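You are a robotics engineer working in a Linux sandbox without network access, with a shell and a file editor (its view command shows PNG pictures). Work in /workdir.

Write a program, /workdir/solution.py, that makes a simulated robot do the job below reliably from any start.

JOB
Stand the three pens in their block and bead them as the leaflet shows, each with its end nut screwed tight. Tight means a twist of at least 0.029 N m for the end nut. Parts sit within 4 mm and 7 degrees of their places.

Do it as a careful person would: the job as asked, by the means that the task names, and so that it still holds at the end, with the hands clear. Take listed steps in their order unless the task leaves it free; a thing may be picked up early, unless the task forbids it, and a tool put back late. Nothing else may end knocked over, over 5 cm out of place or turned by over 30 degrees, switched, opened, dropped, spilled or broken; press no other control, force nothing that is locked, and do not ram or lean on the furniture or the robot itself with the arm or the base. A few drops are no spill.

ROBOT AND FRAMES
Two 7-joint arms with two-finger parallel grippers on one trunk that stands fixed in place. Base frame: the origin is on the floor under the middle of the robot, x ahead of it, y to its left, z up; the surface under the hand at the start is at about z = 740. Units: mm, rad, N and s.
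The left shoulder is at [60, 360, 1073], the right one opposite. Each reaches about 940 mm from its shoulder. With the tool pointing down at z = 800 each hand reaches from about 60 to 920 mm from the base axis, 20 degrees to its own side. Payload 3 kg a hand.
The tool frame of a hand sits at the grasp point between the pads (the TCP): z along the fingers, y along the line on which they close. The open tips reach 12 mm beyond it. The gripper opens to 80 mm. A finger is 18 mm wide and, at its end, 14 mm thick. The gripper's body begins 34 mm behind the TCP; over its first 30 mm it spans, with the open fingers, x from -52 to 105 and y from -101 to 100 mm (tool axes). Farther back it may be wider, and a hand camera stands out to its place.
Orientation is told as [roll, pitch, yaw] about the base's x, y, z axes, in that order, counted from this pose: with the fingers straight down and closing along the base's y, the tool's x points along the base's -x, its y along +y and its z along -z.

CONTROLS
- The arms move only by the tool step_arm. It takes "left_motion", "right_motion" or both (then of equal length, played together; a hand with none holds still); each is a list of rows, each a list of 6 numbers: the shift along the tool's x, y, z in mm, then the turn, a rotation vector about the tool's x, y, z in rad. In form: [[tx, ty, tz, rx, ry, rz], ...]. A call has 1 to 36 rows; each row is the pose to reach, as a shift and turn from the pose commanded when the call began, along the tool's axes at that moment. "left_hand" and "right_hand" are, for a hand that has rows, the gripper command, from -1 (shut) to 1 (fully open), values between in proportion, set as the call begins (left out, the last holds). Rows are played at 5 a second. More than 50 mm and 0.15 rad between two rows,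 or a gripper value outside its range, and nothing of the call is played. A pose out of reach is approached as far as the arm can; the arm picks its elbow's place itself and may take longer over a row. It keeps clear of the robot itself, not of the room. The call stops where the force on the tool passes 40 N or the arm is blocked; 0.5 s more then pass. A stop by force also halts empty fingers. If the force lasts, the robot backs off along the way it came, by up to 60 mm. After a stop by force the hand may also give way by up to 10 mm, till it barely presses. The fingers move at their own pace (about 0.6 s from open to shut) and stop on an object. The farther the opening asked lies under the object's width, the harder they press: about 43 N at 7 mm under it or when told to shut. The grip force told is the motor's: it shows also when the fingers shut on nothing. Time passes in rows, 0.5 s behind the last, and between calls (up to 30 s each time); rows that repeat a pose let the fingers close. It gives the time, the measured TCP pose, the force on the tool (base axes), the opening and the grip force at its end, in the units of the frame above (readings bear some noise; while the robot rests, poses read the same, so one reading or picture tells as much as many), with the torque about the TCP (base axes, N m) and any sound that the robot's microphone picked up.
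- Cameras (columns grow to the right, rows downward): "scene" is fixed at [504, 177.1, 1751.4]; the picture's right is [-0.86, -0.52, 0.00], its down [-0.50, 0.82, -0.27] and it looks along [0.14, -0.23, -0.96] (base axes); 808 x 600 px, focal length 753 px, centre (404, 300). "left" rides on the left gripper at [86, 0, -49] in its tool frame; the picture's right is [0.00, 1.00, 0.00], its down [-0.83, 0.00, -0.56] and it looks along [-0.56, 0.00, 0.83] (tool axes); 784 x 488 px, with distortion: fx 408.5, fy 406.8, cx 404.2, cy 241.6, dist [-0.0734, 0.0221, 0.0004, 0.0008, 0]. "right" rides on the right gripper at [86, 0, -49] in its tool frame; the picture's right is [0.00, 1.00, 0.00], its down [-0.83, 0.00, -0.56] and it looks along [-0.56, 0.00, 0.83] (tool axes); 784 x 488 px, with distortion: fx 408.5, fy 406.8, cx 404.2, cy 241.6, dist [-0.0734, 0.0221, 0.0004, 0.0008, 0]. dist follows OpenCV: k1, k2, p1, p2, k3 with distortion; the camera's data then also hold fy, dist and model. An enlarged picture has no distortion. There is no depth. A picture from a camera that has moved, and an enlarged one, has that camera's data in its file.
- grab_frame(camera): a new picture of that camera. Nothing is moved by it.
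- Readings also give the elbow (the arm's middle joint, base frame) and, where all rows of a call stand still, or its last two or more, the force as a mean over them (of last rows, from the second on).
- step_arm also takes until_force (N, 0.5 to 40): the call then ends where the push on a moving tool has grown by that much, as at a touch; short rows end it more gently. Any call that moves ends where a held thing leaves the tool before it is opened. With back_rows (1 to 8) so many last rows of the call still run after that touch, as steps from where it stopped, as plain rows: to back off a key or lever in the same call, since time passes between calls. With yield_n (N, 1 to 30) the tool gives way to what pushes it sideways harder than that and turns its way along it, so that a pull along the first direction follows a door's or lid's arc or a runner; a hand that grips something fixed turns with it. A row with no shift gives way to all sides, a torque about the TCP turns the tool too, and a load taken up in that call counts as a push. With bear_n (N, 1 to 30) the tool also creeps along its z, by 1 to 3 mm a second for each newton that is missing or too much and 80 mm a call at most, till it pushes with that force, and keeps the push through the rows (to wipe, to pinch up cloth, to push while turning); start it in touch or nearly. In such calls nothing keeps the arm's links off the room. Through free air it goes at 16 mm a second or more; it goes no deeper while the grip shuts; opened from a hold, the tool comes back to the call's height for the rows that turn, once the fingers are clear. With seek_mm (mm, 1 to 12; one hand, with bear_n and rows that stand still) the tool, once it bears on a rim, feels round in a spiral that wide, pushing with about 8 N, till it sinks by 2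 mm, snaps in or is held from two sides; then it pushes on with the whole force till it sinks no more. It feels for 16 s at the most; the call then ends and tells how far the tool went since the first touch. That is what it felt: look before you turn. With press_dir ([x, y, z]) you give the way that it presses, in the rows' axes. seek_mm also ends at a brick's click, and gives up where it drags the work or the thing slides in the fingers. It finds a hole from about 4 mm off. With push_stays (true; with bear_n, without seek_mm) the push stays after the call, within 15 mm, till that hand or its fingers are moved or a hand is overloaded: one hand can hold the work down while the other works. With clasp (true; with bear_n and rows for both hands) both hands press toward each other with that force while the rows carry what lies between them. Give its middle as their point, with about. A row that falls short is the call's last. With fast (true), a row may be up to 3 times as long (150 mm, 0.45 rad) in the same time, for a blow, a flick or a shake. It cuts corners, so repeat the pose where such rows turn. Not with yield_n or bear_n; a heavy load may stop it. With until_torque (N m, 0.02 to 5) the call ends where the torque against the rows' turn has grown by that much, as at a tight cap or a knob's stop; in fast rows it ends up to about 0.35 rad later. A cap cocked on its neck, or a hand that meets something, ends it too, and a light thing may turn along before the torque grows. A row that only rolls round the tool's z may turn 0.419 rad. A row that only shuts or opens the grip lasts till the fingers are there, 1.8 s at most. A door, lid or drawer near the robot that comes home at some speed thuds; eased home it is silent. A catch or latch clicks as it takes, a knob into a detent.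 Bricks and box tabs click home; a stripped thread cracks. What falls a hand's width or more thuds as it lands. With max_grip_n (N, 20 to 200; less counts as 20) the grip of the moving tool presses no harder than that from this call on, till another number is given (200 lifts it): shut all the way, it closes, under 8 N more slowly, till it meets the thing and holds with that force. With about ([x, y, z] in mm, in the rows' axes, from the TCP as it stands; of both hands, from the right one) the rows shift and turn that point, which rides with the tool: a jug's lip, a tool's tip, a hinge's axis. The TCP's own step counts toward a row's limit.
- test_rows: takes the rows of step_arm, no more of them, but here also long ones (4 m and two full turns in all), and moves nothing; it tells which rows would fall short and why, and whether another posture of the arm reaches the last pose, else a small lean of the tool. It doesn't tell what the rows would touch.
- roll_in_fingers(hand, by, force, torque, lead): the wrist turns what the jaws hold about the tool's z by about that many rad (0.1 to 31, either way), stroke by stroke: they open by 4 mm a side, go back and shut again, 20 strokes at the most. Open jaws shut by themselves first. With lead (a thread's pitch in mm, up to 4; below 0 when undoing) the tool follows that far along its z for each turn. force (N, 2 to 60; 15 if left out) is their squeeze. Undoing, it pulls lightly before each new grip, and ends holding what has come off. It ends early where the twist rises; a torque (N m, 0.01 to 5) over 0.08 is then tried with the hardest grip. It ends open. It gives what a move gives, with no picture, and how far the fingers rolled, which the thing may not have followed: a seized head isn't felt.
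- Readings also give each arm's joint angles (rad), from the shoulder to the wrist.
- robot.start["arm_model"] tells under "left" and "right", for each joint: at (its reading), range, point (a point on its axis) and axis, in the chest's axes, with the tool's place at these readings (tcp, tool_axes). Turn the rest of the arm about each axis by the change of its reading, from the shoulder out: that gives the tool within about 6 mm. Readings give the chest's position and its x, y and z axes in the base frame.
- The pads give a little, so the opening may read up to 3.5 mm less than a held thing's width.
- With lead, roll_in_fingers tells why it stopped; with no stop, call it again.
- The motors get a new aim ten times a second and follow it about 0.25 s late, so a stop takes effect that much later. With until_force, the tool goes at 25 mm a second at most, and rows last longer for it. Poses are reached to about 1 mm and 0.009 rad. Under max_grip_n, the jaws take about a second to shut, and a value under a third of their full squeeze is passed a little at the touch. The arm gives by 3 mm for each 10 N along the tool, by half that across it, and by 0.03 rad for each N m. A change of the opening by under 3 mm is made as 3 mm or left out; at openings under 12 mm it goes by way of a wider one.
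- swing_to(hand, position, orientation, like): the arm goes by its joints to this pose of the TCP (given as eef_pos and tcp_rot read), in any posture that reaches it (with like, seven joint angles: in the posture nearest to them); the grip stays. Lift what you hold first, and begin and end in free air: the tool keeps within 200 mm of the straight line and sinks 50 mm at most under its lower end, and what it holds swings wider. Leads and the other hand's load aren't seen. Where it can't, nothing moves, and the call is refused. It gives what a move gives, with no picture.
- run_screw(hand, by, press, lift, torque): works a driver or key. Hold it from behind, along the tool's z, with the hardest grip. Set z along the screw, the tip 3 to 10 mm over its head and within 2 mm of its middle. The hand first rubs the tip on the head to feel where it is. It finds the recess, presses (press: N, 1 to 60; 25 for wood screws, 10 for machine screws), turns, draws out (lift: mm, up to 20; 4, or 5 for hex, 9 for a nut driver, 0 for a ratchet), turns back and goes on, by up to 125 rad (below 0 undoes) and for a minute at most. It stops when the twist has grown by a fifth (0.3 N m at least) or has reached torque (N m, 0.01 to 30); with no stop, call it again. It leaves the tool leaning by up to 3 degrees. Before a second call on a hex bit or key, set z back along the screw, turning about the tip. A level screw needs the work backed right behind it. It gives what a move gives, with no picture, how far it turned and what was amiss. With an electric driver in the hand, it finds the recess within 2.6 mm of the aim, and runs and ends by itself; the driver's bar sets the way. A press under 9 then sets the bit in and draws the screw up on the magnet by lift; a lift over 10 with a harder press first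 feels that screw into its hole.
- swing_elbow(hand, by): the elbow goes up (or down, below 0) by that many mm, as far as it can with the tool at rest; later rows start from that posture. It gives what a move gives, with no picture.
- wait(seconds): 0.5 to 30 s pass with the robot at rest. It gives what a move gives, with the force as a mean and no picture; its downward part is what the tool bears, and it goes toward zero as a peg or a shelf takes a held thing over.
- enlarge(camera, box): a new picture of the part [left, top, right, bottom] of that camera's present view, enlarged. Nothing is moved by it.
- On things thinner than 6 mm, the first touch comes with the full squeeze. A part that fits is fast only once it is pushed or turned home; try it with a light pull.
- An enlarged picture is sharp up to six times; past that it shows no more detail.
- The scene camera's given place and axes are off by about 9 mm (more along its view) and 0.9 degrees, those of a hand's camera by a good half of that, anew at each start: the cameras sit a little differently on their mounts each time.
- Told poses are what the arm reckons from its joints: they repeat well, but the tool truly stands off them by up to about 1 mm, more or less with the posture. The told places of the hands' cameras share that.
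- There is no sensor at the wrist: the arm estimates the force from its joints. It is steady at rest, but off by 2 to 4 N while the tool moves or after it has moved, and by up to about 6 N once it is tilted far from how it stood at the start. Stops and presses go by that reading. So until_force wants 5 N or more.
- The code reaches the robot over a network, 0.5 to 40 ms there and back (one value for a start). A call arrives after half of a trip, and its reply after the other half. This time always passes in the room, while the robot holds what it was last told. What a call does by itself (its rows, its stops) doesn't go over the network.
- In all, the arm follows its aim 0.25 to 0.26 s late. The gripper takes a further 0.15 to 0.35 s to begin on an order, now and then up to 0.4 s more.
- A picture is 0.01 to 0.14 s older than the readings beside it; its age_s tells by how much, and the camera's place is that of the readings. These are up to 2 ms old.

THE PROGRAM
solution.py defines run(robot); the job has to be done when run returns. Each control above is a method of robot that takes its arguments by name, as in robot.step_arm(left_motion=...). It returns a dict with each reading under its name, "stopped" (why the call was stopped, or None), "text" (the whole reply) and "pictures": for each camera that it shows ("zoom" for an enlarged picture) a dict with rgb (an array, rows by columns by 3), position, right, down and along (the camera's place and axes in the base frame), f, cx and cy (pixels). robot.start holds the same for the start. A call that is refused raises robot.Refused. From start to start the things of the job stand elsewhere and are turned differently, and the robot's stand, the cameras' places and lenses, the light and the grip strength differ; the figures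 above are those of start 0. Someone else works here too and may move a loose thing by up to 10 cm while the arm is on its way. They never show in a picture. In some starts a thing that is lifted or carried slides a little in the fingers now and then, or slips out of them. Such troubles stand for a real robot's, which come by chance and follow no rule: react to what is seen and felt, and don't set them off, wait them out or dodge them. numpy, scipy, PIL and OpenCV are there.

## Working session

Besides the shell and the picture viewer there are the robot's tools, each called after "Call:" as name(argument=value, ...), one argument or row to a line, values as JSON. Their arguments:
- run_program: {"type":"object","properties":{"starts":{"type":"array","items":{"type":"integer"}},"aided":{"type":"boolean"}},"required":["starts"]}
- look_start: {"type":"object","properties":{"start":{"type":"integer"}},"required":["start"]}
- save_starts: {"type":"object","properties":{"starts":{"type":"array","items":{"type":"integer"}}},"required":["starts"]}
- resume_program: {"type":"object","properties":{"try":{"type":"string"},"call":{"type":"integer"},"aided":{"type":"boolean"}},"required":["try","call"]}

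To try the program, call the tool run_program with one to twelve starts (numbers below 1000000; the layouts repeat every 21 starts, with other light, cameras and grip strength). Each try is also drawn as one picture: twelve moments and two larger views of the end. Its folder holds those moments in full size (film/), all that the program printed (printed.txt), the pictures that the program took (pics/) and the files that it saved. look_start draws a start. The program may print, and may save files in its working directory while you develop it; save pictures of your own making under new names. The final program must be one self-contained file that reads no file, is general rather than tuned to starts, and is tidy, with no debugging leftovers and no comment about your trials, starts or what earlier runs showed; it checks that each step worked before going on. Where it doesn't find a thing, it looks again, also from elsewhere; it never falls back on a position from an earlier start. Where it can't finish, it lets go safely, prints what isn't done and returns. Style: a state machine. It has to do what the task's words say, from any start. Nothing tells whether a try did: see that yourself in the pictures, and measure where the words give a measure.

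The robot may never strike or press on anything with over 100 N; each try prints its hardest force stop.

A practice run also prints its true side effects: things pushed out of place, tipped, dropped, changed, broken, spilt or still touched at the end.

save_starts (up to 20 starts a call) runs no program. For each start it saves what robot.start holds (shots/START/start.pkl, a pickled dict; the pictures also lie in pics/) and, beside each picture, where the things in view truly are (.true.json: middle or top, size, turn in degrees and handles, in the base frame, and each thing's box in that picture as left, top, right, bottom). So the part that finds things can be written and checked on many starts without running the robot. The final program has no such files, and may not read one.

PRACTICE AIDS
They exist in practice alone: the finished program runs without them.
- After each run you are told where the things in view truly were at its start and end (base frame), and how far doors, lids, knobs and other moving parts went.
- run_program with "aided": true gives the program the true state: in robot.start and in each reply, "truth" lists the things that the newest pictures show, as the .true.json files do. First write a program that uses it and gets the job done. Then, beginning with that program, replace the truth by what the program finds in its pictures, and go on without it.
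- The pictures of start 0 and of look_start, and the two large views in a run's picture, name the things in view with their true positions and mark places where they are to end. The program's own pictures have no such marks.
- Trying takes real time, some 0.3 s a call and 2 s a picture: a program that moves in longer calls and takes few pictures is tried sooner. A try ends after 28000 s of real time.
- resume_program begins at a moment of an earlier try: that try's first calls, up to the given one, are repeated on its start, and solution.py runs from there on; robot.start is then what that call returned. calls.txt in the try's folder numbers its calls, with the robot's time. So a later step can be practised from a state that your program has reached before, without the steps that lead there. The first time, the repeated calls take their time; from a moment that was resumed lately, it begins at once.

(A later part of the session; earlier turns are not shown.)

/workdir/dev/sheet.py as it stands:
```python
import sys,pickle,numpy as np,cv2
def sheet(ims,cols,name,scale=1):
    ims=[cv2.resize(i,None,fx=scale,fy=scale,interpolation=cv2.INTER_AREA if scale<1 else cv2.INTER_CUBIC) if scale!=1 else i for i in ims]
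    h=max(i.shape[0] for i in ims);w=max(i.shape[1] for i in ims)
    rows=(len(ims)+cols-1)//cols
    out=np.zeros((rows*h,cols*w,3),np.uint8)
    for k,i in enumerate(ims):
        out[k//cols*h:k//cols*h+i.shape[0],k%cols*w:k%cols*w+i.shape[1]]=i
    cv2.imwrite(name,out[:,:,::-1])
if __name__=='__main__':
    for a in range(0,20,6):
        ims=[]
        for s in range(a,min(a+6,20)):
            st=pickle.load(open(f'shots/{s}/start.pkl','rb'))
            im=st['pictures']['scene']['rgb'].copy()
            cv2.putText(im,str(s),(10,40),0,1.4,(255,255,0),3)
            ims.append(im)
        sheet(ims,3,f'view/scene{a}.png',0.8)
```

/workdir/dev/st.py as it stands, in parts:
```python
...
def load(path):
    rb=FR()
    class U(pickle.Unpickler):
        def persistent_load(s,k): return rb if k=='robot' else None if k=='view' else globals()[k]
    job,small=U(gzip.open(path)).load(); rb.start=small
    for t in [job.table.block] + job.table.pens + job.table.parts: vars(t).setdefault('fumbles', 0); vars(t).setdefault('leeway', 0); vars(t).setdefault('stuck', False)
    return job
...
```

```bash
cd /workdir && cat src/c_view.py src/d_shapes.py src/e_survey.py
```

```text
# ---------------------------------------------------------------------------------------------- pictures

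class View:
    """A picture together with the pose of the hand that took it."""

    def __init__(self, picture, arm):
        self.arm, self.rgb, self.told_f = arm, picture["rgb"], picture["f"]
        self.centre = np.array([picture["cx"], picture["cy"]]) - 0.5
        self.size = np.array(self.rgb.shape[1::-1])
        self.told = Rotation.from_matrix(np.c_[picture["right"], picture["down"], picture["along"]]).as_matrix()
        self.p, self.R, self.opening = arm.p, self.told @ CAMERA_AXES.T, arm.width
        self.images, self.fields = {}, {}

    @property
    def f(self):
        return self.told_f * (1 + self.arm.mount[6])

    @property
    def axes(self):
        return self.told @ turn(self.arm.mount[3:6])

    @property
    def eye(self):
        return self.p + self.R @ CAMERA_PLACE + self.told @ self.arm.mount[:3]

    def project(self, points):
        seen = (points - self.eye) @ self.axes
        return seen[..., :2] / np.maximum(seen[..., 2:], 5) * self.f + self.centre

    def onto(self, pixels, z):
        """Where the rays of pixels meet the height z."""
        rays = np.insert((pixels - self.centre) / self.f, 2, 1, axis=-1) @ self.axes.T
        return self.eye + rays * ((z - self.eye[2]) / rays[..., 2:])

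    def scale(self, point):
        """Pixels per mm at a point."""
        return self.f / np.maximum((point - self.eye) @ self.axes[:, 2], 5)

    def shows(self, points):
        """Which points lie inside the picture and not behind the hand's own fingers."""
        pixels = self.project(points)
        free = ((pixels > 4) & (pixels < self.size - 4)).all(axis=-1)
        eye, local = (self.eye - self.p) @ self.R, (points - self.p) @ self.R
        for x in (11.0, 0.0, -11.0):
            share = (x - eye[0]) / np.minimum(local[..., :1] - eye[0], -1e-6)
            cross = eye + share * (local - eye)
            beside = np.abs(cross[..., 1]) - self.opening / 2
            free &= ~((share[..., 0] < 1) & (cross[..., 2] < 15) & (beside > -3) & (beside < 23 - 0.5 * cross[..., 2]))
        return free

    def colours(self, points):
        """The balanced colours in which points show."""
        return sample(self.rgb, self.project(points)) * np.float32(self.arm.gains)

    def image(self, blur):
        """The picture on a scale of even noise, blurred by about so many pixels."""
        blur = 2 ** (round(2 * np.log2(max(blur, 0.7))) / 2)
        if blur not in self.images:
            self.images[blur] = cv2.GaussianBlur(np.sqrt(self.rgb + np.float32(4)), (0, 0), blur)
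        return self.images[blur]

    def edge_field(self, blur):
        """Per pixel, the doubled angle of the edge there as a vector of length 0 (no edge) to 1."""
        blur = 2 ** (round(2 * np.log2(max(blur, 0.7))) / 2)
        if blur not in self.fields:
            dx, dy = (cv2.Sobel(self.image(blur), cv2.CV_32F, k, 1 - k) for k in (1, 0))
            xx, yy, xy = (cv2.transform(a * b, np.ones((1, 3))) for a, b in ((dx, dx), (dy, dy), (dx, dy)))
            floor = 6 * np.median((xx + yy)[::4, ::4]) + 0.5 / blur ** 2
            self.fields[blur] = np.float32(np.dstack([xx - yy, 2 * xy]) / (xx + yy + floor)[..., None])
        return self.fields[blur]


def sample(image, pixels):
    """Values of an image at an array of pixel positions."""
    count = pixels.size // 2
    flat = np.zeros((count // 1024 + 1, 1024, 2), np.float32)
    flat.reshape(-1, 2)[:count] = pixels.reshape(-1, 2)
    values = cv2.remap(image, flat, None, cv2.INTER_LINEAR, borderMode=cv2.BORDER_REPLICATE)
    return values.reshape((-1,) + image.shape[2:])[:count].reshape(pixels.shape[:-1] + image.shape[2:])


# ------------------------------------------------------------------------------------------------ shapes

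def lathe(profile, count=24):
    """Points of a solid of revolution about z, from (radius, height) pairs."""
    angles = np.arange(count) * 2 * np.pi / count
    return np.vstack([np.c_[r * np.cos(angles), r * np.sin(angles), np.full(count, z)] for r, z in profile])


def cuboid(x, y, z):
    return np.array(list(itertools.product(x, y, z)), float)


class Shape:
    """Convex solids, whose outlines show, and rims: circles that show from the side (+z or -z) they face."""

    def __init__(self, solids, rims=(), step=1.0):
        self.solids, self.rims, self.step = solids, rims, step
        self.corners = cuboid(*zip(np.vstack(solids).min(axis=0), np.vstack(solids).max(axis=0)))
        self.middle = self.corners.mean(axis=0)

    def outline(self, view, p, R):
        """Points on the edges that the view should show, and their outward normals in the picture."""
        facing = unit(view.eye - p) @ R[:, 2]
        points, normals = [], []
        for piece in self.solids + [rim for rim, side in self.rims if side * facing > 0.3]:
            placed = piece @ R.T + p
            pixels = view.project(placed)
            start = cv2.convexHull(pixels.astype(np.float32), returnPoints=False).ravel()
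            end = np.roll(start, -1)
            edge = pixels[end] - pixels[start]
            length = norm(edge) / view.scale((placed[start] + placed[end]) / 2) + 1e-6
            total = np.cumsum(length)
            along = np.arange(self.step / 2, total[-1], self.step)
            i = np.searchsorted(total, along)
            share = ((total[i] - along) / length[i])[:, None]
            points.append(placed[start[i]] * share + placed[end[i]] * (1 - share))
            normals.append(unit(np.c_[edge[i, 1], -edge[i, 0]]))
        points, normals = np.vstack(points), np.vstack(normals)
        shown = view.shows(points)
        return points[shown], normals[shown]


def find_edges(view, points, normals, reach, tint=None):
    """Offsets (mm) along the normals to the strongest edges; with a tint, to where that tint ends."""
    scale = view.scale(points)
    offsets = np.linspace(-reach, reach, 21)
    image = view.image(np.median(scale) * reach / 8)
    line = sample(image, view.project(points)[:, None] + offsets[:, None] * (normals * scale[:, None])[:, None])
    change = line[:, 2:] - line[:, :-2]
    strength = norm(change) if tint is None else np.maximum(-change @ tint, 1e-6)
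    best = np.clip((strength * (1 - 0.4 * (offsets[1:-1] / reach) ** 2)).argmax(axis=1), 1, 17)
    before, peak, after = (strength[np.arange(len(best)), best + k] for k in (-1, 0, 1))
    fine = np.clip((before - after) / (2 * np.minimum(before - 2 * peak + after, -1e-6)), -1, 1)
    return (best + fine - 9) * reach / 10


def fit(shape, views, p, R, spread, reaches, tint=None, calibrate=False):
    """Moves a shape till its outline lies on the pictures' edges.

    The spread tells how far the pose may be off: three shifts and three turns, in base axes. With calibrate, the
    camera's mount is fitted too. Returns the pose and the share of the outline that found an edge.
    """
    arm = views[0].arm
    spread = np.r_[spread, MOUNT_SPREAD * calibrate] + 1e-6
    moved = np.r_[np.zeros(6), arm.mount * calibrate]
    for reach in reaches:
        middle, slopes, offsets = p + R @ shape.middle, [np.zeros((0, 13))], [np.zeros(0)]
        for view in views:
            points, normals = shape.outline(view, p, R)
            if len(points):
                rays = (points - view.eye) @ view.axes
                radial = (normals * rays[:, :2]).sum(axis=1)
                across = np.c_[normals, -radial / rays[:, 2]]
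                outward = across @ view.axes.T
                slopes.append(np.c_[outward, np.cross(points - middle, outward), -across, -np.cross(rays, across),
                                    radial])
                offsets.append(find_edges(view, points, normals, reach, tint if reach > 1.5 else None))
        slopes, offsets = np.vstack(slopes), np.concatenate(offsets)
        step = np.zeros(13)
        for width in (reach, reach / 2, reach / 4, reach / 6):
            weight = 1 / (1 + ((offsets - slopes @ step) / width) ** 2) ** 2 / (0.1 + reach ** 2 / 4)
            step = np.linalg.solve(slopes.T @ (slopes * weight[:, None]) + np.diag(spread ** -2),
                                   slopes.T @ (weight * offsets) - moved / spread ** 2)
        moved += step
        R = turn(step[3:6]) @ R
        p = middle + step[:3] - R @ shape.middle
        if calibrate:
            arm.mount = moved[6:].copy()
    return p, R, (np.abs(offsets - slopes @ step) < reach / 3).sum() / max(len(offsets), 20)


def match(shape, views, p, turns, span, step):
    """Tries each orientation at all shifts within a span along x, y and z; each view may be off by a step.

    Returns the best place and orientation, and how well the outline agrees with the edges there (0 to 1).
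    """
    counts = np.ceil(np.divide(span, step)).astype(int)
    shifts = (np.indices(2 * counts + 1).reshape(3, -1).T - counts) * np.divide(span, np.maximum(counts, 1))
    middle, layers = p + turns[0] @ shape.middle, []
    for view in views:
        pitch = view.scale(middle) * step
        cells = (view.project(middle + shifts) - view.project(middle)) / pitch
        low = np.floor(cells.min(axis=0)) - 1
        lattice = np.indices(np.int32(np.ceil(cells.max(axis=0)) - low + 2)).T + low
        layers.append((view, view.edge_field(pitch / 2), lattice * pitch, cells - low))
    best = (-np.inf, p, turns[0], 0.0)
    for R in turns:
        totals, count = np.zeros(len(shifts)), 0
        for view, field, moves, cells in layers:
            points, normals = shape.outline(view, middle - R @ shape.middle, R)
            if len(points):
                doubled = np.float32(np.c_[normals[:, 0] ** 2 - normals[:, 1] ** 2, 2 * normals.prod(axis=1)])
                edges = sample(field, np.float32(view.project(points)) + np.float32(moves[:, :, None]))
                scores = edges.reshape(*moves.shape[:2], -1) @ doubled.ravel()
                totals += sample(0.1 * scores + 0.9 * cv2.dilate(scores, np.ones((3, 3))), cells)
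                count += len(points)
        if totals.max() - 0.3 * count > best[0]:
            place = middle + shifts[totals.argmax()] - R @ shape.middle
            best = (totals.max() - 0.3 * count, place, R, totals.max() / max(count, 20))
    return best[1:]


def locate(shape, views, p, turns, span, spread):
    """The pose of a shape that lies within a span of p in one of some orientations, and its agreement."""
    p, R, _ = match(shape, views, p, turns, span, shape.step)
    p, R, _ = fit(shape, views, p, R, spread, np.geomspace(1.5 * shape.step, 0.3 * shape.step + 0.2, 5))
    return p, R, match(shape, views, p, [R], (0, 0, 0), max(0.4, 0.4 * shape.step))[2]


def pointing(axis):
    """An orientation whose z is the given axis."""
    pivot = np.cross(UP, axis)
    return turn(unit(pivot + [1e-9, 0, 0]) * np.arctan2(norm(pivot), axis[2]))


def bead_shape(half_profile):
    rims = [(lathe([(r, side * z)]), side) for r, z in ((2.8, 10), (1.7, 8.9)) for side in (1, -1)]
    return Shape([lathe([(r, side * z) for r, z in half_profile for side in (1, -1)])], rims, 0.8)


def slab_shape(x, y, z, rims=()):
    """A wooden slab with eased edges, standing on its origin."""
    return Shape([np.vstack([cuboid((-x, x), (-y, y), (0.9, z - 0.5)),
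                             cuboid((-x, x), (0.6 - y, y - 0.6), (0.4, z))])], rims, 3.0)


def rod(start):
    return lathe([(1.0, start), (1.0, PEN_LENGTH - 0.6), (0.5, PEN_LENGTH)], 12)


HOLE_PITCH, BLOCK_SIZE, BOARD_SIZE = 70.0, np.array([210.0, 64.0, 46.0]), np.array([195.6, 151.6, 8.0])
PEGS, PEG_TOP = cuboid((-72, -24, 24, 72), (-50, 0, 50), (0,)), 17.5
CRADLE_SIZE = np.array([156.0, 96.0, 8.0])
PEN_LENGTH, BARREL_END, PEN_SEAT, HOLE_DEPTH = 148.0, 82.0, 8.0, 38.0
SEATS = (92.0, 112.0, 132.0, 151.0)                 # from the pen's tip to the middles of its beads and its nut
SHAPES = {
    "block": slab_shape(105, 32, 46, [(lathe([(5.8, 46)]) + [k * HOLE_PITCH, 0, 0], 1) for k in (-1, 0, 1)]),
    "board": slab_shape(*BOARD_SIZE / [2, 2, 1]),
    "round": bead_shape([(10.8, 0), (10.56, 2.2), (9.9, 4.25), (8.9, 6.1), (7.5, 7.7), (5.7, 9), (3.3, 10)]),
    "diamond": bead_shape([(11.2, 1.4), (4.5, 10)]),
    "barrel": bead_shape([(8.7, 0), (8.2, 7.7), (6.5, 10)]),
    "nut": Shape([lathe([(5.8, -8), (6.5, -7.3), (6.5, 1.4), (5.3, 5.5), (2.8, 7.4), (0.3, 8)])],
                 [(lathe([(2.8, -8)]), -1)], 0.5),
    "pen": Shape([lathe([(0.6, -1), (4.6, 11), (5.5, 18), (5.5, BARREL_END)]), rod(BARREL_END)],
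                 [(lathe([(5.5, BARREL_END)]), 1)], 1.5),
    "collar": Shape([lathe([(5.5, BARREL_END - 4), (5.5, BARREL_END)], 48), lathe([(1, BARREL_END), (1, 104)], 12)],
                    [(lathe([(5.5, BARREL_END)], 48), 1)], 0.5),
}

LEANS = [turn(lean) for lean in sorted(cuboid(range(-4, 5), range(-4, 5), (0,)) * 0.015, key=norm)[:57]]


def resting_turns(kind):
    """The orientations other than upright in which a bead or nut can lie."""
    if kind == "nut":
        return [pointing(heading(a)) for a in range(0, 360, 10)]
    index = np.arange(8, 330)
    heights = 1 - index / 330
    return [pointing(heading(137.508 * i) * np.sqrt(1 - z * z) + z * UP) for i, z in zip(index, heights)]


def recognise(kind, views, p):
    """The pose of a bead or nut near a place, however it lies, and its agreement."""
    shape, turns = SHAPES[kind], resting_turns(kind)
    p, R, _ = match(shape, views, p, [np.eye(3)] + turns[::1 if kind == "nut" else 9], (11, 11, 8), shape.step)
    p, R, _ = match(shape, views, p, [np.eye(3)] + turns, (1.2, 1.2, 1.6), 0.45)
    swivel = [0, 0, 0] if R[2, 2] > 0.99 else [0, 0, 0.2] if kind == "nut" else [0.1, 0.1, 0.1]
    return locate(shape, views, p, [R], (0, 0, 0), [1, 1, 2] + swivel)



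# ------------------------------------------------------------------------------------- the table from above

CELL = 2.0
GRID = np.stack(np.meshgrid(np.arange(480, 1060, CELL), np.arange(-600, 600, CELL), indexing="ij"), axis=-1)
TABLE_COLOUR = np.array([126.0, 141.0, 155.0])
COLOURS = {                                         # ranges of hue, saturation and value under even light
    "red": (345, 12, 0.5, 1, 40, 999), "orange": (13, 36, 0.62, 1, 105, 999), "yellow": (42, 70, 0.55, 1, 60, 999),
    "green": (90, 160, 0.3, 1, 30, 999), "teal": (165, 198, 0.45, 1, 40, 999), "blue": (205, 238, 0.48, 1, 50, 999),
    "purple": (242, 295, 0.3, 1, 35, 999), "pink": (305, 352, 0.22, 0.62, 70, 999), "black": (0, 360, 0, 0.5, 0, 55),
    "white": (0, 360, 0, 0.16, 135, 999), "pale": (0, 360, 0, 0.22, 45, 999), "dark": (0, 360, 0, 1, 0, 60),
    "wood": (5, 48, 0.25, 1, 0, 999), "dark wood": (0, 45, 0.2, 0.62, 30, 112),
    "light wood": (22, 48, 0.25, 0.62, 95, 999), "table": (185, 225, 0.08, 0.35, 50, 215),
}


def balance(views):
    """Gains for red, green and blue that give the table its usual colour."""
    points = np.insert(GRID[60:200:6, 120:480:6], 2, TABLE, axis=-1)
    seen = np.vstack([sample(view.rgb, view.project(points))[view.shows(points)] for view in views]).astype(float)
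    blueness = (seen[:, 2] - seen[:, 0]) / (seen.sum(axis=1) + 1)
    return TABLE_COLOUR / np.median(seen[np.abs(blueness - np.percentile(blueness, 70)) < 0.03], axis=0)


def coloured(rgb, colour):
    """Which pixels of a balanced picture have a colour."""
    hsv = cv2.cvtColor(rgb.reshape(-1, 1, 3).astype(np.float32), cv2.COLOR_RGB2HSV).reshape(rgb.shape)
    first, last, dullest, purest, darkest, brightest = COLOURS[colour]
    hue = (hsv[..., 0] - first) % 360 <= (last - first) % 360.001
    return hue & (hsv[..., 1] >= dullest) & (hsv[..., 1] <= purest) & (hsv[..., 2] >= darkest) & (hsv[..., 2] <= brightest)


def has_colour(views, centre, colour):
    """Whether most of a small patch around a point shows in a colour."""
    patch = centre + cuboid(*[(-3, -1, 1, 3)] * 3)
    wanted = {"white": "pale", "black": "dark"}.get(colour, colour)      # allows for shade and reflections
    return colour == "steel" or np.mean([coloured(view.colours(patch), wanted) for view in views]) > 0.4


def cell_of(point):
    return tuple(np.clip(np.round((point[:2] - GRID[0, 0]) / CELL).astype(int), 0, np.array(GRID.shape[:2]) - 1))


def depth_in(mask):
    """Per cell, the distance to the nearest one outside a mask."""
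    return cv2.distanceTransform(np.pad(np.uint8(mask), 1), cv2.DIST_L2, 5)[1:-1, 1:-1] * CELL


def main_hull(mask, least):
    """The convex hull of the largest patch in a mask, leaving out what is narrower than least."""
    size = int(least / CELL) | 1
    opened = cv2.morphologyEx(np.uint8(mask), cv2.MORPH_OPEN, np.ones((size, size)))
    count, labels, stats, _ = cv2.connectedComponentsWithStats(opened)
    hull = np.zeros_like(opened)
    if count > 1:
        patch = cv2.findNonZero(np.uint8(labels == 1 + stats[1:, cv2.CC_STAT_AREA].argmax()))
        cv2.fillConvexPoly(hull, cv2.convexHull(patch), 1)
    return hull > 0


class Chart:
    """Several views laid over each other on a level grid at some height; the nearer ones count more."""

    def __init__(self, views, z):
        points = np.insert(GRID, 2, z, axis=-1)
        self.layers = [view.colours(points) for view in views]
        weights = np.float32([view.shows(points) * (300 / norm(points - view.eye)) ** 4 for view in views])
        self.weights = weights / (weights.sum(axis=0) + 1e-6)
        self.seen = self.weights.sum(axis=0)

    def share(self, *colours):
        """Per cell, the share of the views that show it in one of some colours."""
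        return sum(weight * coloured(layer, colour)
                   for weight, layer in zip(self.weights, self.layers) for colour in colours)


def find_bar(share, length, width, rim, step=5):
    """Centre, azimuth and score of the best rectangle with none of the colour in a rim around it."""
    reach = int((np.hypot(length, width) / 2 + rim) / CELL) + 1
    offsets = np.stack(np.mgrid[-reach:reach + 1, -reach:reach + 1], axis=-1) * CELL
    best = (None, 0.0, -np.inf)
    for azimuth in range(-90, 90, step):
        outside = (np.abs(offsets @ turn(UP * np.radians(azimuth))[:2, :2]) - [length / 2, width / 2]).max(axis=-1)
        inner, outer = outside < 0, (outside > CELL) & (outside < CELL + rim)
        scores = cv2.filter2D(share, -1, inner / inner.sum() - outer / outer.sum(), borderType=cv2.BORDER_CONSTANT)
        if scores.max() > best[2]:
            best = (GRID.reshape(-1, 2)[scores.argmax()], azimuth, scores.max())
    return best


def find_spots(share, radius, least):
    """Centres of the patches of about a radius, the clearest first."""
    reach = int(2.4 * radius / CELL) + 1
    distance = np.hypot(*np.mgrid[-reach:reach + 1, -reach:reach + 1]) * CELL
    inner, outer = distance < radius, (distance > 1.8 * radius) & (distance < 2.4 * radius)
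    scores = cv2.filter2D(share, -1, inner / inner.sum() - 1.5 * outer / outer.sum())
    spots = []
    while scores.max() > least and len(spots) < 9:
        spots.append(GRID.reshape(-1, 2)[scores.argmax()])
        scores[norm(GRID - spots[-1]) < 16] = 0
    return spots
```

```bash
cd /workdir && cat dev/z_dev.py dev/st.py dev/ed.py dev/mc.py build.sh
```

```text
# ======================= development harness (not part of the final program)
import pickle as _pk, time as _time, traceback as _tb
np.set_printoptions(precision=1, suppress=True, linewidth=200)
_LOG = open('dev_log.txt', 'w'); _S = dict(t=0.0, n=0, truth={}, pics=[])
def _log(*a):
    print(f"[{_S['n']} {_S['t']:.0f}s]", *a, file=_LOG); _LOG.flush()
class _Robot:
    def __init__(s, r): s.r = r; s.start = r.start; s.Refused = r.Refused
    def __getattr__(s, k):
        f = getattr(s.r, k)
        def call(**kw):
            _S['n'] += 1
            try: r = f(**kw)
            except s.Refused as e: _log('  REFUSED', k, e, np.array(kw.get('position', 0))); raise
            _S['t'] = r.get('time', _S['t']); _S['text'] = r['text']
            for l in r['text'].split('\n'):
                if 'out of reach' in l or 'slid' in l or 'slip' in l: _log('  NOTE', l[:220])
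            if r.get('stopped'): _log('  STOP', k, str(r['stopped']).replace('the force on the tool changed by as much as was asked; the commanded pose now lies on the row', 'until_force')[:150].split("'s line")[0], np.array(r['left_eef_pos' if 'left_motion' in kw else 'right_eef_pos']))
            for l in r['text'].split('\n'):
                if 'sound' in l.lower() or 'heard' in l.lower(): _log('  SOUND', l[:150])
            if 'seek_mm' in kw: _log('  seek', [l for l in r['text'].split('\n') if not l.startswith(('left_', 'right_', 'chest', 'time'))], np.array(r['left_eef_pos']))
            if _S.get('verbose') and k == 'step_arm': _log('  at', *[np.array(r[a + b]) for a in ('left', 'right') for b in ('_eef_pos', '_ft_force')])
            if kw.get('max_grip_n'): _log('  grip', r[('left' if 'left_motion' in kw else 'right') + '_gripper_width']) if kw['max_grip_n'] > 20 else 0
            if k == 'roll_in_fingers': _log('  roll', r.get('fingers rolled'), r.get('strokes'), np.array(r['right_eef_pos']))
            if r.get('truth'): _S['truth'] = r['truth']
            return r
        return call
def _near(p):
    T = _S['truth']
    if not T: return ''
    t = min(T, key=lambda t: norm(np.subtract(t['centre'], p)))
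    return f"| {t['name']} err {p - t['centre']} tilt {t['tilt']}"
_locate, _recognise, _fit, _look = locate, recognise, fit, Arm.look
def locate(shape, views, p, *a):
    q, R, g = _locate(shape, views, p, *a); m = q + R @ shape.middle
    _log('  locate', len(views), m, 'moved', q - p, 'axis', (R[:, 2] * 100), 'agree %.2f' % g, _near(m)); return q, R, g
def recognise(kind, views, p):
    q, R, g = _recognise(kind, views, p)
    _log('  recognise', kind, q, 'moved', q - p, 'axis', R[:, 2] * 100, 'agree %.2f' % g, _near(q)); return q, R, g
def fit(shape, views, p, R, *a, **k):
    q, Q, g = _fit(shape, views, p, R, *a, **k)
    if shape in (SHAPES['block'], SHAPES['board']): _log('  fit', len(views), q, 'moved', q - p, 'az %.1f share %.2f' % (azimuth_of(Q[:, 0]), g), views[0].arm.mount * [1, 1, 1, 1e3, 1e3, 1e3, 1e3] if k else '')
    return q, Q, g
_ba = Job.board_agreement
def _ba2(self, arm):
    g = _ba(self, arm); _log('  board %.2f' % g); return g
Job.board_agreement = _ba2
def _look2(self, *a):
    v = _look(self, *a); _S['pics'].append(dict(n=_S['n'], side=self.side, p=v.p, R=v.R, told=v.told, f=v.told_f, centre=v.centre, opening=v.opening, mount=self.mount.copy(), gains=self.gains.copy())); return v
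Arm.look = _look2
_move = Arm.move
def _move2(self, p, R=None, *a, **k):
    p0 = self.p; s = _move(self, p, R, *a, **k)
    if not s and norm(self.p - p) > 3: _log('  off', self.side, p, 'by', self.p - p, 'way', p - p0, k, 'q4 %.2f' % self.joints[3], [l for l in _S['text'].split('\n') if l.startswith(self.side + '_ft_force')])
    return s
Arm.move = _move2
import os as _os, gzip as _gz
class _P(_pk.Pickler):
    def persistent_id(s, o):
        if isinstance(o, type) and globals().get(o.__name__) is o and o.__name__ in ('Job', 'Arm', 'Table', 'Thing', 'Part', 'Pen', 'Grasp'): return o.__name__
        if isinstance(o, _Robot): return 'robot'
        if isinstance(o, View): return 'view'
class _U(_pk.Unpickler):
    def persistent_load(s, k): return _S['robot'] if k == 'robot' else None if k == 'view' else globals()[k]
def _dump(job, name):
    _os.makedirs('states', exist_ok=True)
    st = job.robot.start; small = {k: st[k] for k in ('arm_model', 'chest position')}
    small['pictures'] = {k: dict(v, rgb=np.zeros(v['rgb'].shape[:2] + (0,))) for k, v in st['pictures'].items()}
    with _gz.open('states/%d_%s.pkl' % (_S['n'], name), 'wb', 1) as fh: _P(fh).dump((job, small))
def _wrap(name):
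    f = getattr(Job, name)
    def g(self):
        if name not in ('find_fixtures', 'find_pens', 'find_parts', 'calibrate'): _dump(self, name)
        t0 = _time.process_time(); gr = self.grasp
        if _S.get('until') and _S['n'] > _S['until']: raise RuntimeError('enough')
        _log(name, f"{gr.thing} {gr.arm.side} {gr.p} {np.array(attitude(gr.R))} off {gr.offset}" if name in ('fetch', 'thread', 'insert', 'set_down') else '')
        try: return f(self)
        except (Setback, self.robot.Refused) as e: _log('SETBACK', str(e)[:200]); raise
        finally:
            if _time.process_time() - t0 > 8: _log('  cpu %.0f' % (_time.process_time() - t0))
            if _time.process_time() > 1200: raise RuntimeError('too slow')
            _pk.dump(_S['pics'], open('pics.pkl', 'wb'))
            if name == 'find_parts':
                T = self.table
                _pk.dump(dict(things=[(t.p, t.R, t.placed) for t in [T.block, T.board, T.cradle] + T.pens + T.parts], inside=T.inside, leaflet=T.leaflet), open('table%d.pkl' % self.setbacks, 'wb'))
    g.__name__ = name; setattr(Job, name, g)
for _n in 'survey find_fixtures calibrate find_pens find_parts choose prise fetch lift set_down insert thread hold_pen tighten check_all recover finish'.split(): _wrap(_n)
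def _resume(robot, path):
    _S['robot'] = rb = _Robot(robot); job, small = _U(_gz.open(path)).load()
    rb.start = dict(robot.start); rb.start.update(small); base = _os.path.basename(path)[:-4].split('_', 1)
    for a in job.arms: a.read(robot.start)
    _S['n'] = int(base[0]); job.setbacks = MOST_SETBACKS - 2
    fresh = Job(rb)
    for t in [job.table.block] + job.table.pens + job.table.parts: vars(t).setdefault('fumbles', 0); vars(t).setdefault('leeway', 0); vars(t).setdefault('stuck', False)
    for new, old in ((fresh, job), (fresh.table, job.table), (fresh.left, job.left), (fresh.right, job.right)):
        for k, v in vars(new).items():
            if not hasattr(old, k): setattr(old, k, v)
    return job, getattr(job, base[1])
def run(robot):
    try:
        if robot.start['time'] < 1: job = Job(_Robot(robot)); job.run(job.survey)
        else:
            w = open('/workdir/dev/resume.txt').read().split() + ['0']
            job, state = _resume(robot, w[0])
            if w[1] == 'exp': exec(open('/workdir/dev/exp.py').read(), dict(globals(), job=job))
            else: _S['until'] = int(w[1]); job.run(state)
    except Exception: _log(_tb.format_exc()); print(_tb.format_exc()[-150:])
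# load a saved state offline
import sys,gzip,pickle,glob; sys.path.insert(0,'/workdir/dev')
from rv import *
class FR:
    class Refused(Exception): pass
def load(path):
    rb=FR()
    class U(pickle.Unpickler):
        def persistent_load(s,k): return rb if k=='robot' else None if k=='view' else globals()[k]
    job,small=U(gzip.open(path)).load(); rb.start=small
    for t in [job.table.block] + job.table.pens + job.table.parts: vars(t).setdefault('fumbles', 0); vars(t).setdefault('leeway', 0); vars(t).setdefault('stuck', False)
    return job
def state(run,n):
    fs=sorted(glob.glob(f'/workdir/runs/{run}/states/*.pkl'),key=lambda f:(int(os.path.basename(f).split('_')[0]),os.path.getmtime(f)))
    f=[f for f in fs if int(os.path.basename(f).split('_')[0])<=n][-1]; print(os.path.basename(f)); return load(f)
def sub(p,a,b,n=1):
    s=open(p).read(); assert s.count(a)>=1,(p,a); open(p,'w').write(s.replace(a,b) if n==0 else s.replace(a,b,n))
def between(p,start,end,new):
    s=open(p).read(); a=s.index(start); b=s.index(end,a+1) if end else len(s); open(p,'w').write(s[:a]+new+s[b:])
A,B,C,D,E,F,G=['/workdir/src/'+n+'.py' for n in 'a_base b_arm c_view d_shapes e_survey f_table g_job'.split()]; Z='/workdir/dev/z_dev.py'
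# offline planner test from saved first-choose states, with noise and disturbances
import os; os.environ['OMP_NUM_THREADS']=os.environ['OPENBLAS_NUM_THREADS']='1'
import sys,time; sys.path.insert(0,'/workdir/dev')
from st import *
cv2.setNumThreads(1)
first={}
for d in sorted(glob.glob('/workdir/runs/0*_start*')):
    fs=sorted(glob.glob(d+'/states/*_choose.pkl'),key=lambda f:int(os.path.basename(f).split('_')[0]))
    if fs and int(os.path.basename(fs[0]).split('_')[0])<260 and int(os.path.basename(d)[:3])>=25: first[int(d.split('start')[1])%21]=fs[0]
def disturb(T,th,rng):
    for _ in range(200):
        p=th.p+rng.uniform(30,100)*heading(rng.uniform(0,360)); p[2]+=0
        if T.inside[cell_of(p)]<15 or p[0]>920: continue
        if gap_on_table(np.r_[p,11][None],T.obstacles(th))>2:
            p[2]=TABLE+(HALF_HEIGHT[th.kind] if th.upright else WIDTH[th.kind]/2); th.p=p; th.R=turn(UP*rng.uniform(-1,1))@th.R; return
def sim(l,seed):
    rng=np.random.default_rng(seed*100+l); J=load(first[l]); T=J.table; out=[]; t0=time.time(); worst=0
    for t in T.parts+T.pens+[T.block]: t.p=t.p+np.r_[rng.normal(0,0.4,2),0]*(seed>0)
    hit=rng.integers(0,14) if seed else -1
    try:
        for n in range(45):
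            t1=time.time(); st=J.choose(); worst=max(worst,time.time()-t1)
            if st.__name__!='fetch': break
            g=J.grasp; th=g.thing; az,tilt=attitude(g.R); pur=J.purpose.__name__
            if pur=='insert':
                g.arm.p=g.p; tp=T.turning_poses(g); out.append('T%s/%.0f'%(tp[0][0][:2].astype(int),min(T.inside[cell_of(tp[0][0])],gap_on_table(np.r_[tp[0][0],0][None],T.obstacles(th)))) if tp else 'NOTURN')
            if n>=hit>=0 and isinstance(th,Part): hit=-1; disturb(T,th,rng); out.append('DIST %s>%s'%(str(th)[:8],th.p[:2].round())); continue
            th.moves+=1
            if isinstance(th,Part) and seed: g.axes=turn([0,rng.normal(0,0.04),0])@g.axes
            if pur=='thread' and T.threading_azimuth(g) is None: pur='set_down'
            if pur=='set_down':
                pose=T.setting_down(g)
                if pose is None: out.append('NOROOM '+str(th)); continue
                p,R=pose; th.p,th.R=p+R@g.offset,R@g.axes; res=np.degrees(np.arccos(min(abs(th.axis[2]),1)))
                if th.kind=='block': th.p[2]=740; out.append('BLOCK>%s/%.0f'%(th.p[:2].round(),T.approach()))
                else:
                    out.append('mv:%s.%s.%.0f'%(str(th)[:8].replace(' ','_'),g.arm.side[0],res))
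                    tw=th.settled(th.p,th.R,res<26); th.p,th.R=tw.p,tw.R
                    if th.kind!='nut' and th.axis[2]<0: th.R=pointing(-th.axis)
            else:
                th.placed=True
                if th.kind=='pen': th.p,th.R=T.seat(th),np.eye(3)
        else: out.append('ENDLESS')
    except Setback as e: out.append('SETBACK '+str(e))
    bad=any(k in ' '.join(out) for k in('SETBACK','ENDLESS','NOROOM'))
    lee=max(t.leeway for t in T.parts+T.pens)
    print('BAD' if bad else 'ok ',l,seed,' '.join(out),'lee',lee,'%.0fs worst %.0fs'%(time.time()-t0,worst),flush=True)
if __name__=='__main__':
    seeds=[int(s) for s in sys.argv[1].split(',')]
    for seed in seeds:
        for l in (map(int,sys.argv[2:]) if sys.argv[2:] else sorted(first)): sim(l,seed)
#!/bin/bash
cd /workdir
if [ "$1" = final ]; then cat src/*.py > solution.py; else cat src/*.py dev/z_dev.py > solution.py; fi
python3 -m py_compile solution.py && wc -l solution.py
```

```bash
cd /workdir && for d in runs/042_start*; do echo "== $d"; awk '/\] insert /{f=1} /\] (choose|recover)/{f=0} f' $d/dev_log.txt | grep -E "fit [12]|STOP|seek|SETBACK" | cut -c1-110 | sed 's/^\[[0-9]* [0-9]*s\]//' ; done | head -150
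```

```text
== runs/042_start63
   fit 1 [659.4  25.8 740.4] moved [-1.2  0.2  0.3] az 106.0 share 0.93 
   fit 2 [659.4  25.8 740.2] moved [ 0.1 -0.  -0.2] az 105.9 share 0.85 
   fit 1 [659.   25.3 740.6] moved [-0.5 -0.4  0.4] az 105.8 share 0.86 
   fit 2 [659.1  25.5 740.4] moved [ 0.1  0.2 -0.3] az 105.9 share 0.77 
   fit 1 [654.7  37.3 741.8] moved [-1.3 -0.2  1.5] az 105.8 share 0.76 
 SETBACK the block is not where it was
   fit 1 [655.1  37.6 741.4] moved [-1.9 -0.2  1.1] az 106.0 share 0.75 
 SETBACK the block is not where it was
   fit 1 [655.2  37.5 741.5] moved [-1.8 -0.3  1.1] az 105.9 share 0.75 
 SETBACK the block is not where it was
   fit 1 [655.2  37.  741.7] moved [-2.  -0.9  1.5] az 105.8 share 0.79 
 SETBACK the block is not where it was
== runs/042_start64
   fit 1 [660.   38.3 740. ] moved [-1.2  0.4  1.4] az 97.4 share 0.96 
   STOP step_arm stopped in row 7 (left hand): until_force [667.  -32.3 828.8]
   STOP step_arm stopped in row 3 (left hand): until_force [666.9 -32.2 828.5]
   seek ["left joints allow a turn about the tool's z of: [3.316, -2.967]", 'the left tool went sinc
   fit 2 [660.3  37.3 740. ] moved [ 0.3 -1.  -0. ] az 97.5 share 0.78 
   fit 1 [659.7  37.1 740.8] moved [-0.6 -0.3  0.8] az 97.4 share 0.88 
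   STOP step_arm stopped in row 7 (left hand): until_force [656.5  36.3 828.5]
   fit 2 [660.1  36.8 740.6] moved [ 0.3 -0.2 -0.2] az 97.4 share 0.80 
   fit 1 [658.7  48.8 740.8] moved [-1.3 -0.   0.2] az 97.2 share 0.76 
 SETBACK the block is not where it was
   fit 1 [659.5  48.5 738.8] moved [-0.9 -0.7 -0.8] az 97.5 share 0.75 
 SETBACK the block is not where it was
   fit 1 [659.1  47.5 739.5] moved [-1.4 -1.4 -0.2] az 97.5 share 0.78 
 SETBACK the block is not where it was
   fit 1 [658.5  49.3 740.7] moved [-1.9  0.3  0.8] az 97.3 share 0.68 
 SETBACK the block is not where it was
   fit 1 [660.   49.1 738.2] moved [-0.9  0.  -0.9] az 97.3 share 0.78 
 SETBACK the block is not where it was
   fit 1 [659.3  46.7 739.8] moved [-1.  -2.3 -0. ] az 97.2 share 0.73 
 SETBACK the block is not where it was
   fit 1 [657.8  48.3 741.5] moved [-2.4 -0.8  1.6] az 97.5 share 0.74 
 SETBACK the block is not where it was
   fit 1 [659.5  48.4 739.3] moved [-0.7 -0.6 -0.4] az 97.2 share 0.62 
 SETBACK the block is not where it was
   fit 1 [658.6  48.2 740.5] moved [-1.9 -0.8  0.9] az 97.4 share 0.75 
 SETBACK the block is not where it was
   fit 1 [659.5  47.6 739.2] moved [-1.3 -1.5 -0.2] az 97.4 share 0.73 
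 SETBACK the block is not where it was
   fit 1 [658.9  48.4 739.8] moved [-1.4 -0.6 -0.1] az 97.5 share 0.71 
 SETBACK the block is not where it was
   fit 1 [659.   47.4 739.9] moved [-1.4 -1.5  0.1] az 97.4 share 0.82 
 SETBACK the block is not where it was
   STOP step_arm stopped in row 6 (left hand): until_force [638.5 343.  764.1]
== runs/042_start66
   fit 1 [611.6   1.3 740. ] moved [-0.7  0.4 -1.3] az -82.0 share 0.91 
   STOP step_arm stopped in row 6 (left hand): until_force [622.6 -68.  828.1]
   STOP step_arm stopped in row 3 (left hand): until_force [622.7 -68.  828.1]
   STOP step_arm stopped in row 3 (left hand): it sank and bears again, or is held from two sides; t
   seek ["left joints allow a turn about the tool's z of: [3.316, -2.793]", 'the left tool went sinc
   fit 2 [611.   -0.7 740.8] moved [-0.5 -2.   0.8] az -82.2 share 0.78 
   STOP step_arm stopped in row 1 (left hand): the held thing left the tool; the commanded pose is n
 SETBACK the left arm did not get to [660. 440. 870.]: stopped in row 1 (left hand): the held thing 
   fit 1 [610.7  -1.  741.5] moved [-1.2 -1.2  2.2] az -82.5 share 0.90 
   STOP step_arm stopped in row 7 (left hand): until_force [603.9  -1.9 822.4]
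   STOP step_arm stopped in row 3 (left hand): until_force [603.9  -1.8 822.2]
   seek ["left joints allow a turn about the tool's z of: [3.316, -2.967]", 'the left tool went sinc
   fit 2 [611.2  -1.4 741.4] moved [ 0.5 -0.4 -0.1] az -82.4 share 0.85 
   fit 1 [611.1  -1.7 742.1] moved [-0.1 -0.3  0.8] az -82.7 share 0.74 
   STOP step_arm stopped in row 7 (left hand): until_force [602.   67.8 828.5]
   STOP step_arm stopped in row 2 (left hand): until_force [602.3  68.1 828.3]
   STOP step_arm stopped in row 3 (left hand): it sank and bears again, or is held from two sides; t
   seek ["left joints allow a turn about the tool's z of: [3.491, -2.793]", 'the left tool went sinc
   fit 2 [611.1  -1.7 741.6] moved [-0.  -0.  -0.5] az -82.2 share 0.76 
== runs/042_start71
   fit 1 [623.1  26.7 740. ] moved [-0.6  0.3 -0.2] az -97.7 share 0.94 
   fit 2 [623.8  26.8 739.8] moved [ 0.7  0.1 -0.2] az -97.7 share 0.83 
   fit 1 [623.4  26.6 739.7] moved [-0.3 -0.2 -0. ] az -97.6 share 0.94 
   fit 2 [623.5  26.8 739.9] moved [0.1 0.2 0.2] az -97.6 share 0.82 
   fit 1 [622.9  26.8 740. ] moved [-0.6 -0.   0. ] az -97.6 share 0.86 
   STOP step_arm stopped in row 7 (left hand): until_force [628.   97.1 828.4]
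   fit 2 [623.5  26.4 739.9] moved [ 0.6 -0.5 -0.1] az -97.6 share 0.76 
== runs/042_start73
   fit 1 [612.2  49.8 739.4] moved [-0.8  0.3  0.5] az -82.0 share 0.87 
   STOP step_arm stopped in row 7 (left hand): until_force [617.5 -20.7 826.6]
   fit 2 [612.7  49.5 739.5] moved [ 0.5 -0.3  0.1] az -81.9 share 0.76 
   fit 1 [612.4  49.3 740.2] moved [-0.2 -0.2  0.8] az -81.8 share 0.81 
   STOP step_arm stopped in row 7 (left hand): until_force [609.   48.5 826. ]
   STOP step_arm stopped in row 2 (left hand): until_force [609.   48.5 825.7]
   seek ["left joints allow a turn about the tool's z of: [3.491, -2.443]", 'the left tool went sinc
   fit 2 [612.6  48.7 739.9] moved [ 0.2 -0.6 -0.4] az -81.8 share 0.80 
   fit 1 [612.7  48.6 739.5] moved [ 0.1 -0.1 -0.3] az -81.8 share 0.81 
   STOP step_arm stopped in row 7 (left hand): until_force [599.1 117.5 828.1]
   fit 2 [613.4  48.8 739.6] moved [0.7 0.2 0.1] az -82.0 share 0.75 
== runs/042_start74
   fit 1 [651.1  24.  739. ] moved [-0.1  0.1 -1.2] az -83.5 share 0.94 
   fit 2 [650.8  23.5 739.6] moved [-0.3 -0.5  0.6] az -83.5 share 0.89 
   fit 1 [650.7  23.5 739.6] moved [-0.1 -0.   0.1] az -83.4 share 0.90 
   STOP step_arm stopped in row 8 (left hand): until_force [647.1  23.1 828.3]
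   STOP step_arm stopped in row 3 (left hand): until_force [647.2  23.1 828.3]
   STOP step_arm stopped in row 3 (left hand): it sank and bears again, or is held from two sides; t
   seek ["left joints allow a turn about the tool's z of: [3.491, -2.967]", 'the left tool went sinc
   fit 2 [651.1  23.4 739.6] moved [ 0.4 -0.1 -0. ] az -83.5 share 0.81 
   fit 1 [650.2  23.8 740.4] moved [-0.9  0.4  0.8] az -83.5 share 0.74 
   fit 2 [651.   23.3 739.8] moved [ 0.8 -0.5 -0.6] az -83.4 share 0.77 
== runs/042_start79
   fit 1 [635.6  49.8 739.6] moved [-0.5  0.1 -0.3] az 82.3 share 0.92 
   STOP step_arm stopped in row 7 (left hand): until_force [622.3 -18.9 827.1]
   fit 2 [635.9  49.9 739.7] moved [0.2 0.2 0.1] az 82.2 share 0.76 
   fit 1 [635.6  49.8 739.7] moved [-0.3 -0.1  0. ] az 82.2 share 0.88 
   fit 2 [635.9  50.1 739.6] moved [ 0.3  0.3 -0.1] az 82.2 share 0.82 
   fit 1 [636.   49.5 739.7] moved [ 0.1 -0.6  0.1] az 82.0 share 0.78 
   fit 2 [636.5  49.7 739.4] moved [ 0.4  0.1 -0.3] az 82.0 share 0.74 
== runs/042_start81
   fit 1 [624.7  51.4 739.3] moved [-0.1  0.4 -0.1] az -97.7 share 0.95 
   STOP step_arm stopped in row 8 (left hand): until_force [610.  -17.2 826.2]
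   fit 2 [625.3  51.6 739.2] moved [ 0.6  0.2 -0.1] az -97.7 share 0.86 
   fit 1 [624.7  51.3 739. ] moved [-0.6 -0.3 -0.2] az -97.6 share 0.90 
   STOP step_arm stopped in row 8 (left hand): until_force [620.6  52.  825.8]
   fit 2 [625.4  51.7 739.2] moved [0.8 0.4 0.2] az -97.6 share 0.84 
   fit 1 [624.7  52.3 739.8] moved [-0.8  0.6  0.6] az -97.6 share 0.78 
   STOP step_arm stopped in row 8 (left hand): until_force [630.1 121.7 827.8]
   fit 2 [625.4  51.9 739.1] moved [ 0.7 -0.4 -0.6] az -97.6 share 0.76 
== runs/042_start82
   fit 1 [624.1  26.1 740.4] moved [-0.   0.1  0.9] az -82.0 share 0.91 
   fit 2 [624.6  26.  739.9] moved [ 0.5 -0.1 -0.5] az -82.1 share 0.81 
   fit 1 [623.6  25.8 740.2] moved [-1.  -0.3  0.4] az -82.1 share 0.87 
   fit 2 [624.1  25.9 740.5] moved [0.6 0.1 0.3] az -82.0 share 0.59 
   fit 1 [624.   25.3 739.8] moved [-0.1 -0.6 -0.7] az -82.0 share 0.80 
   fit 2 [624.1  25.5 740. ] moved [0.1 0.2 0.1] az -82.0 share 0.76 
== runs/042_start86
   fit 1 [684.1  40.1 739.6] moved [0.2 0.4 0. ] az -82.2 share 0.95 
   fit 2 [683.5  40.  739.4] moved [-0.7 -0.2 -0.2] az -82.7 share 0.85 
   fit 1 [683.2  39.7 739.4] moved [-0.3 -0.3 -0. ] az -82.7 share 0.89 
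   fit 2 [683.5  39.9 739.5] moved [0.3 0.2 0. ] az -82.8 share 0.82 
   fit 1 [682.6  39.7 739.8] moved [-0.9 -0.2  0.3] az -82.5 share 0.81 
   STOP step_arm stopped in row 8 (left hand): until_force [670.4 108.3 827.8]
   STOP step_arm stopped in row 3 (left hand): until_force [670.4 108.3 827.7]
   STOP step_arm stopped in row 3 (left hand): it sank and bears again, or is held from two sides; t
   seek ["left joints allow a turn about the tool's z of: [4.538, -2.793]", 'the left tool went sinc
   fit 2 [683.3  39.4 739.3] moved [ 0.7 -0.3 -0.5] az -82.5 share 0.72 
== runs/042_start89
   fit 1 [646.5  50.6 740.1] moved [-1.4 -0.2 -0. ] az 97.4 share 0.95 
   STOP step_arm stopped in row 7 (left hand): until_force [653.4 -19.2 828.2]
   fit 2 [647.2  50.7 740.1] moved [0.8 0.1 0. ] az 97.5 share 0.82 
   fit 1 [646.8  50.5 740.4] moved [-0.4 -0.2  0.3] az 97.6 share 0.87 
   fit 2 [647.2  50.7 740.4] moved [0.4 0.2 0. ] az 97.6 share 0.82 
   fit 1 [646.4  50.8 740.6] moved [-0.8  0.1  0.2] az 97.7 share 0.78 
   fit 2 [647.1  50.6 740.2] moved [ 0.7 -0.1 -0.4] az 97.6 share 0.76 
== runs/042_start99
   fit 1 [684.1  37.6 739.6] moved [-0.3  0.2  1. ] az -82.3 share 0.95 
   STOP step_arm stopped in row 7 (left hand): until_force [689.5 -32.4 825.8]
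   fit 2 [684.6  38.1 739.1] moved [ 0.5  0.5 -0.5] az -82.4 share 0.85 
   fit 1 [684.1  38.1 739.4] moved [-0.5 -0.   0.2] az -82.3 share 0.91 
   fit 2 [684.6  38.  739.3] moved [ 0.5 -0.1 -0.1] az -82.3 share 0.75 
   fit 1 [684.   38.3 738.1] moved [-0.7  0.4 -1.1] az -82.3 share 0.83 
   STOP step_arm stopped in row 7 (left hand): until_force [671.1 107.1 825.8]
```

```bash
cd /workdir && grep -n "near=\|near)" src/*.py | head; cat dev/rv.py | head -60; python3 - <<'E'
import json,glob,numpy as np
for s in (0,1,2,3,4,5):
    f=glob.glob(f'/workdir/shots/{s}/pics/*scene*.true.json') or glob.glob(f'/workdir/shots/{s}/*scene*.true.json')
    T=json.load(open(f[0])); T=T if isinstance(T,list) else T.get('things',T)
    for t in T:
        if 'cradle' in t['name'] or 'pen' in t['name'] and 'nut' not in t['name']: print(s,{k:v for k,v in t.items() if k not in('box',)})
    if s==1: break
E
```

```text
src/b_arm.py:67:    def posture(self, p, R, near=None):
src/f_table.py:438:            if fits(arm, p, R, norm(far - near) + 9, self.obstacles(bead, self.board), 0):
src/f_table.py:439:                return arm, p, R, norm(far - near)
src/f_table.py:486:            return cost + np.clip((90 - near) / 30, 0, 1).sum()
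# views of a run
import sys,pickle,glob,os,numpy as np,cv2
sys.path.insert(0,'/workdir/dev')
from sheet import sheet
for f in sorted(glob.glob('/workdir/src/[a-y]_*.py')): exec(compile(open(f).read(),f,'exec'))
np.set_printoptions(precision=2, suppress=True, linewidth=170)
class FA: pass
class Run:
    def __init__(s,name):
        s.d=glob.glob('/workdir/runs/'+name+'*')[0] if not os.path.isdir('/workdir/runs/'+name) else '/workdir/runs/'+name
        s.P=pickle.load(open(s.d+'/pics.pkl','rb'))
        s.files=sorted(glob.glob(s.d+'/pics/*_zoom.png'),key=lambda f:int(os.path.basename(f).split('_')[0]))
        s.files=s.files[1:] if s.P[0]["n"]>100 and len(s.files)==len(s.P)+1 else s.files
    def view(s,i):
        d=s.P[i]; v=View.__new__(View); a=FA(); a.mount=d['mount'].copy(); a.gains=d['gains']; a.side=d['side']
        v.arm=a; v.rgb=cv2.imread(s.files[i])[:,:,::-1].copy(); v.told_f=d['f']; v.centre=d['centre']; v.size=np.array(v.rgb.shape[1::-1])
        v.told=d['told']; v.p=d['p']; v.R=d['R']; v.opening=d['opening']; v.images={}; v.fields={}; v.n=d['n']; v.i=i
        return v
    def at(s,n,k=1):
        """the last k views up to call n"""
        idx=[i for i,d in enumerate(s.P) if d['n']<=n][-k:]
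        return [s.view(i) for i in idx]
def draw(v,shape,p,R,im=None,col=(0,255,0)):
    im=v.rgb.copy() if im is None else im
    X,n=shape.outline(v,p,R)
    for u in v.project(X): cv2.circle(im,(int(round(u[0]*8)),int(round(u[1]*8))),8,col,-1,cv2.LINE_AA,3)
    return im
def show(ims,cols=2,sc=0.5,name='a'): sheet(ims,cols,f'/workdir/view/{name}.png',sc)
if __name__=='__main__':
    r=Run(sys.argv[1]); ims=[]
    for a in sys.argv[4:]:
        n,k=(a.split(':')+['1'])[:2]
        for v in r.at(int(n),int(k)):
            im=v.rgb.copy(); cv2.putText(im,str(v.n),(5,25),0,0.9,(255,255,0),2); ims.append(im)
    show(ims,int(sys.argv[2]),float(sys.argv[3]))
0 {'name': 'pen block', 'centre': [709.0, 71.0, 763.0], 'size': [210.0, 64.0, 46.0], 'yaw': 20.0, 'tilt': 0, 'foot_top_z': [740.0, 786.0]}
0 {'name': 'pink pen', 'centre': [728.0, 247.0, 759.0], 'size': [11.0, 11.0, 148.0], 'yaw': -84.0, 'tilt': 90, 'foot_top_z': [753.0, 766.0]}
0 {'name': 'teal pen', 'centre': [734.0, 196.0, 759.0], 'size': [11.0, 11.0, 148.0], 'yaw': -84.0, 'tilt': 90, 'foot_top_z': [753.0, 766.0]}
0 {'name': 'black pen', 'centre': [723.0, 297.0, 759.0], 'size': [11.0, 11.0, 148.0], 'yaw': -84.0, 'tilt': 90, 'foot_top_z': [753.0, 766.0]}
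1 {'name': 'pen block', 'centre': [734.0, 130.0, 763.0], 'size': [210.0, 64.0, 46.0], 'yaw': -179.0, 'tilt': 0, 'foot_top_z': [740.0, 786.0]}
1 {'name': 'pink pen', 'centre': [665.0, 296.0, 759.0], 'size': [11.0, 11.0, 148.0], 'yaw': -89.0, 'tilt': 90, 'foot_top_z': [753.0, 766.0]}
1 {'name': 'teal pen', 'centre': [666.0, 245.0, 759.0], 'size': [11.0, 11.0, 148.0], 'yaw': -89.0, 'tilt': 90, 'foot_top_z': [753.0, 766.0]}
1 {'name': 'black pen', 'centre': [663.0, 346.0, 759.0], 'size': [11.0, 11.0, 148.0], 'yaw': -89.0, 'tilt': 90, 'foot_top_z': [753.0, 766.0]}
```

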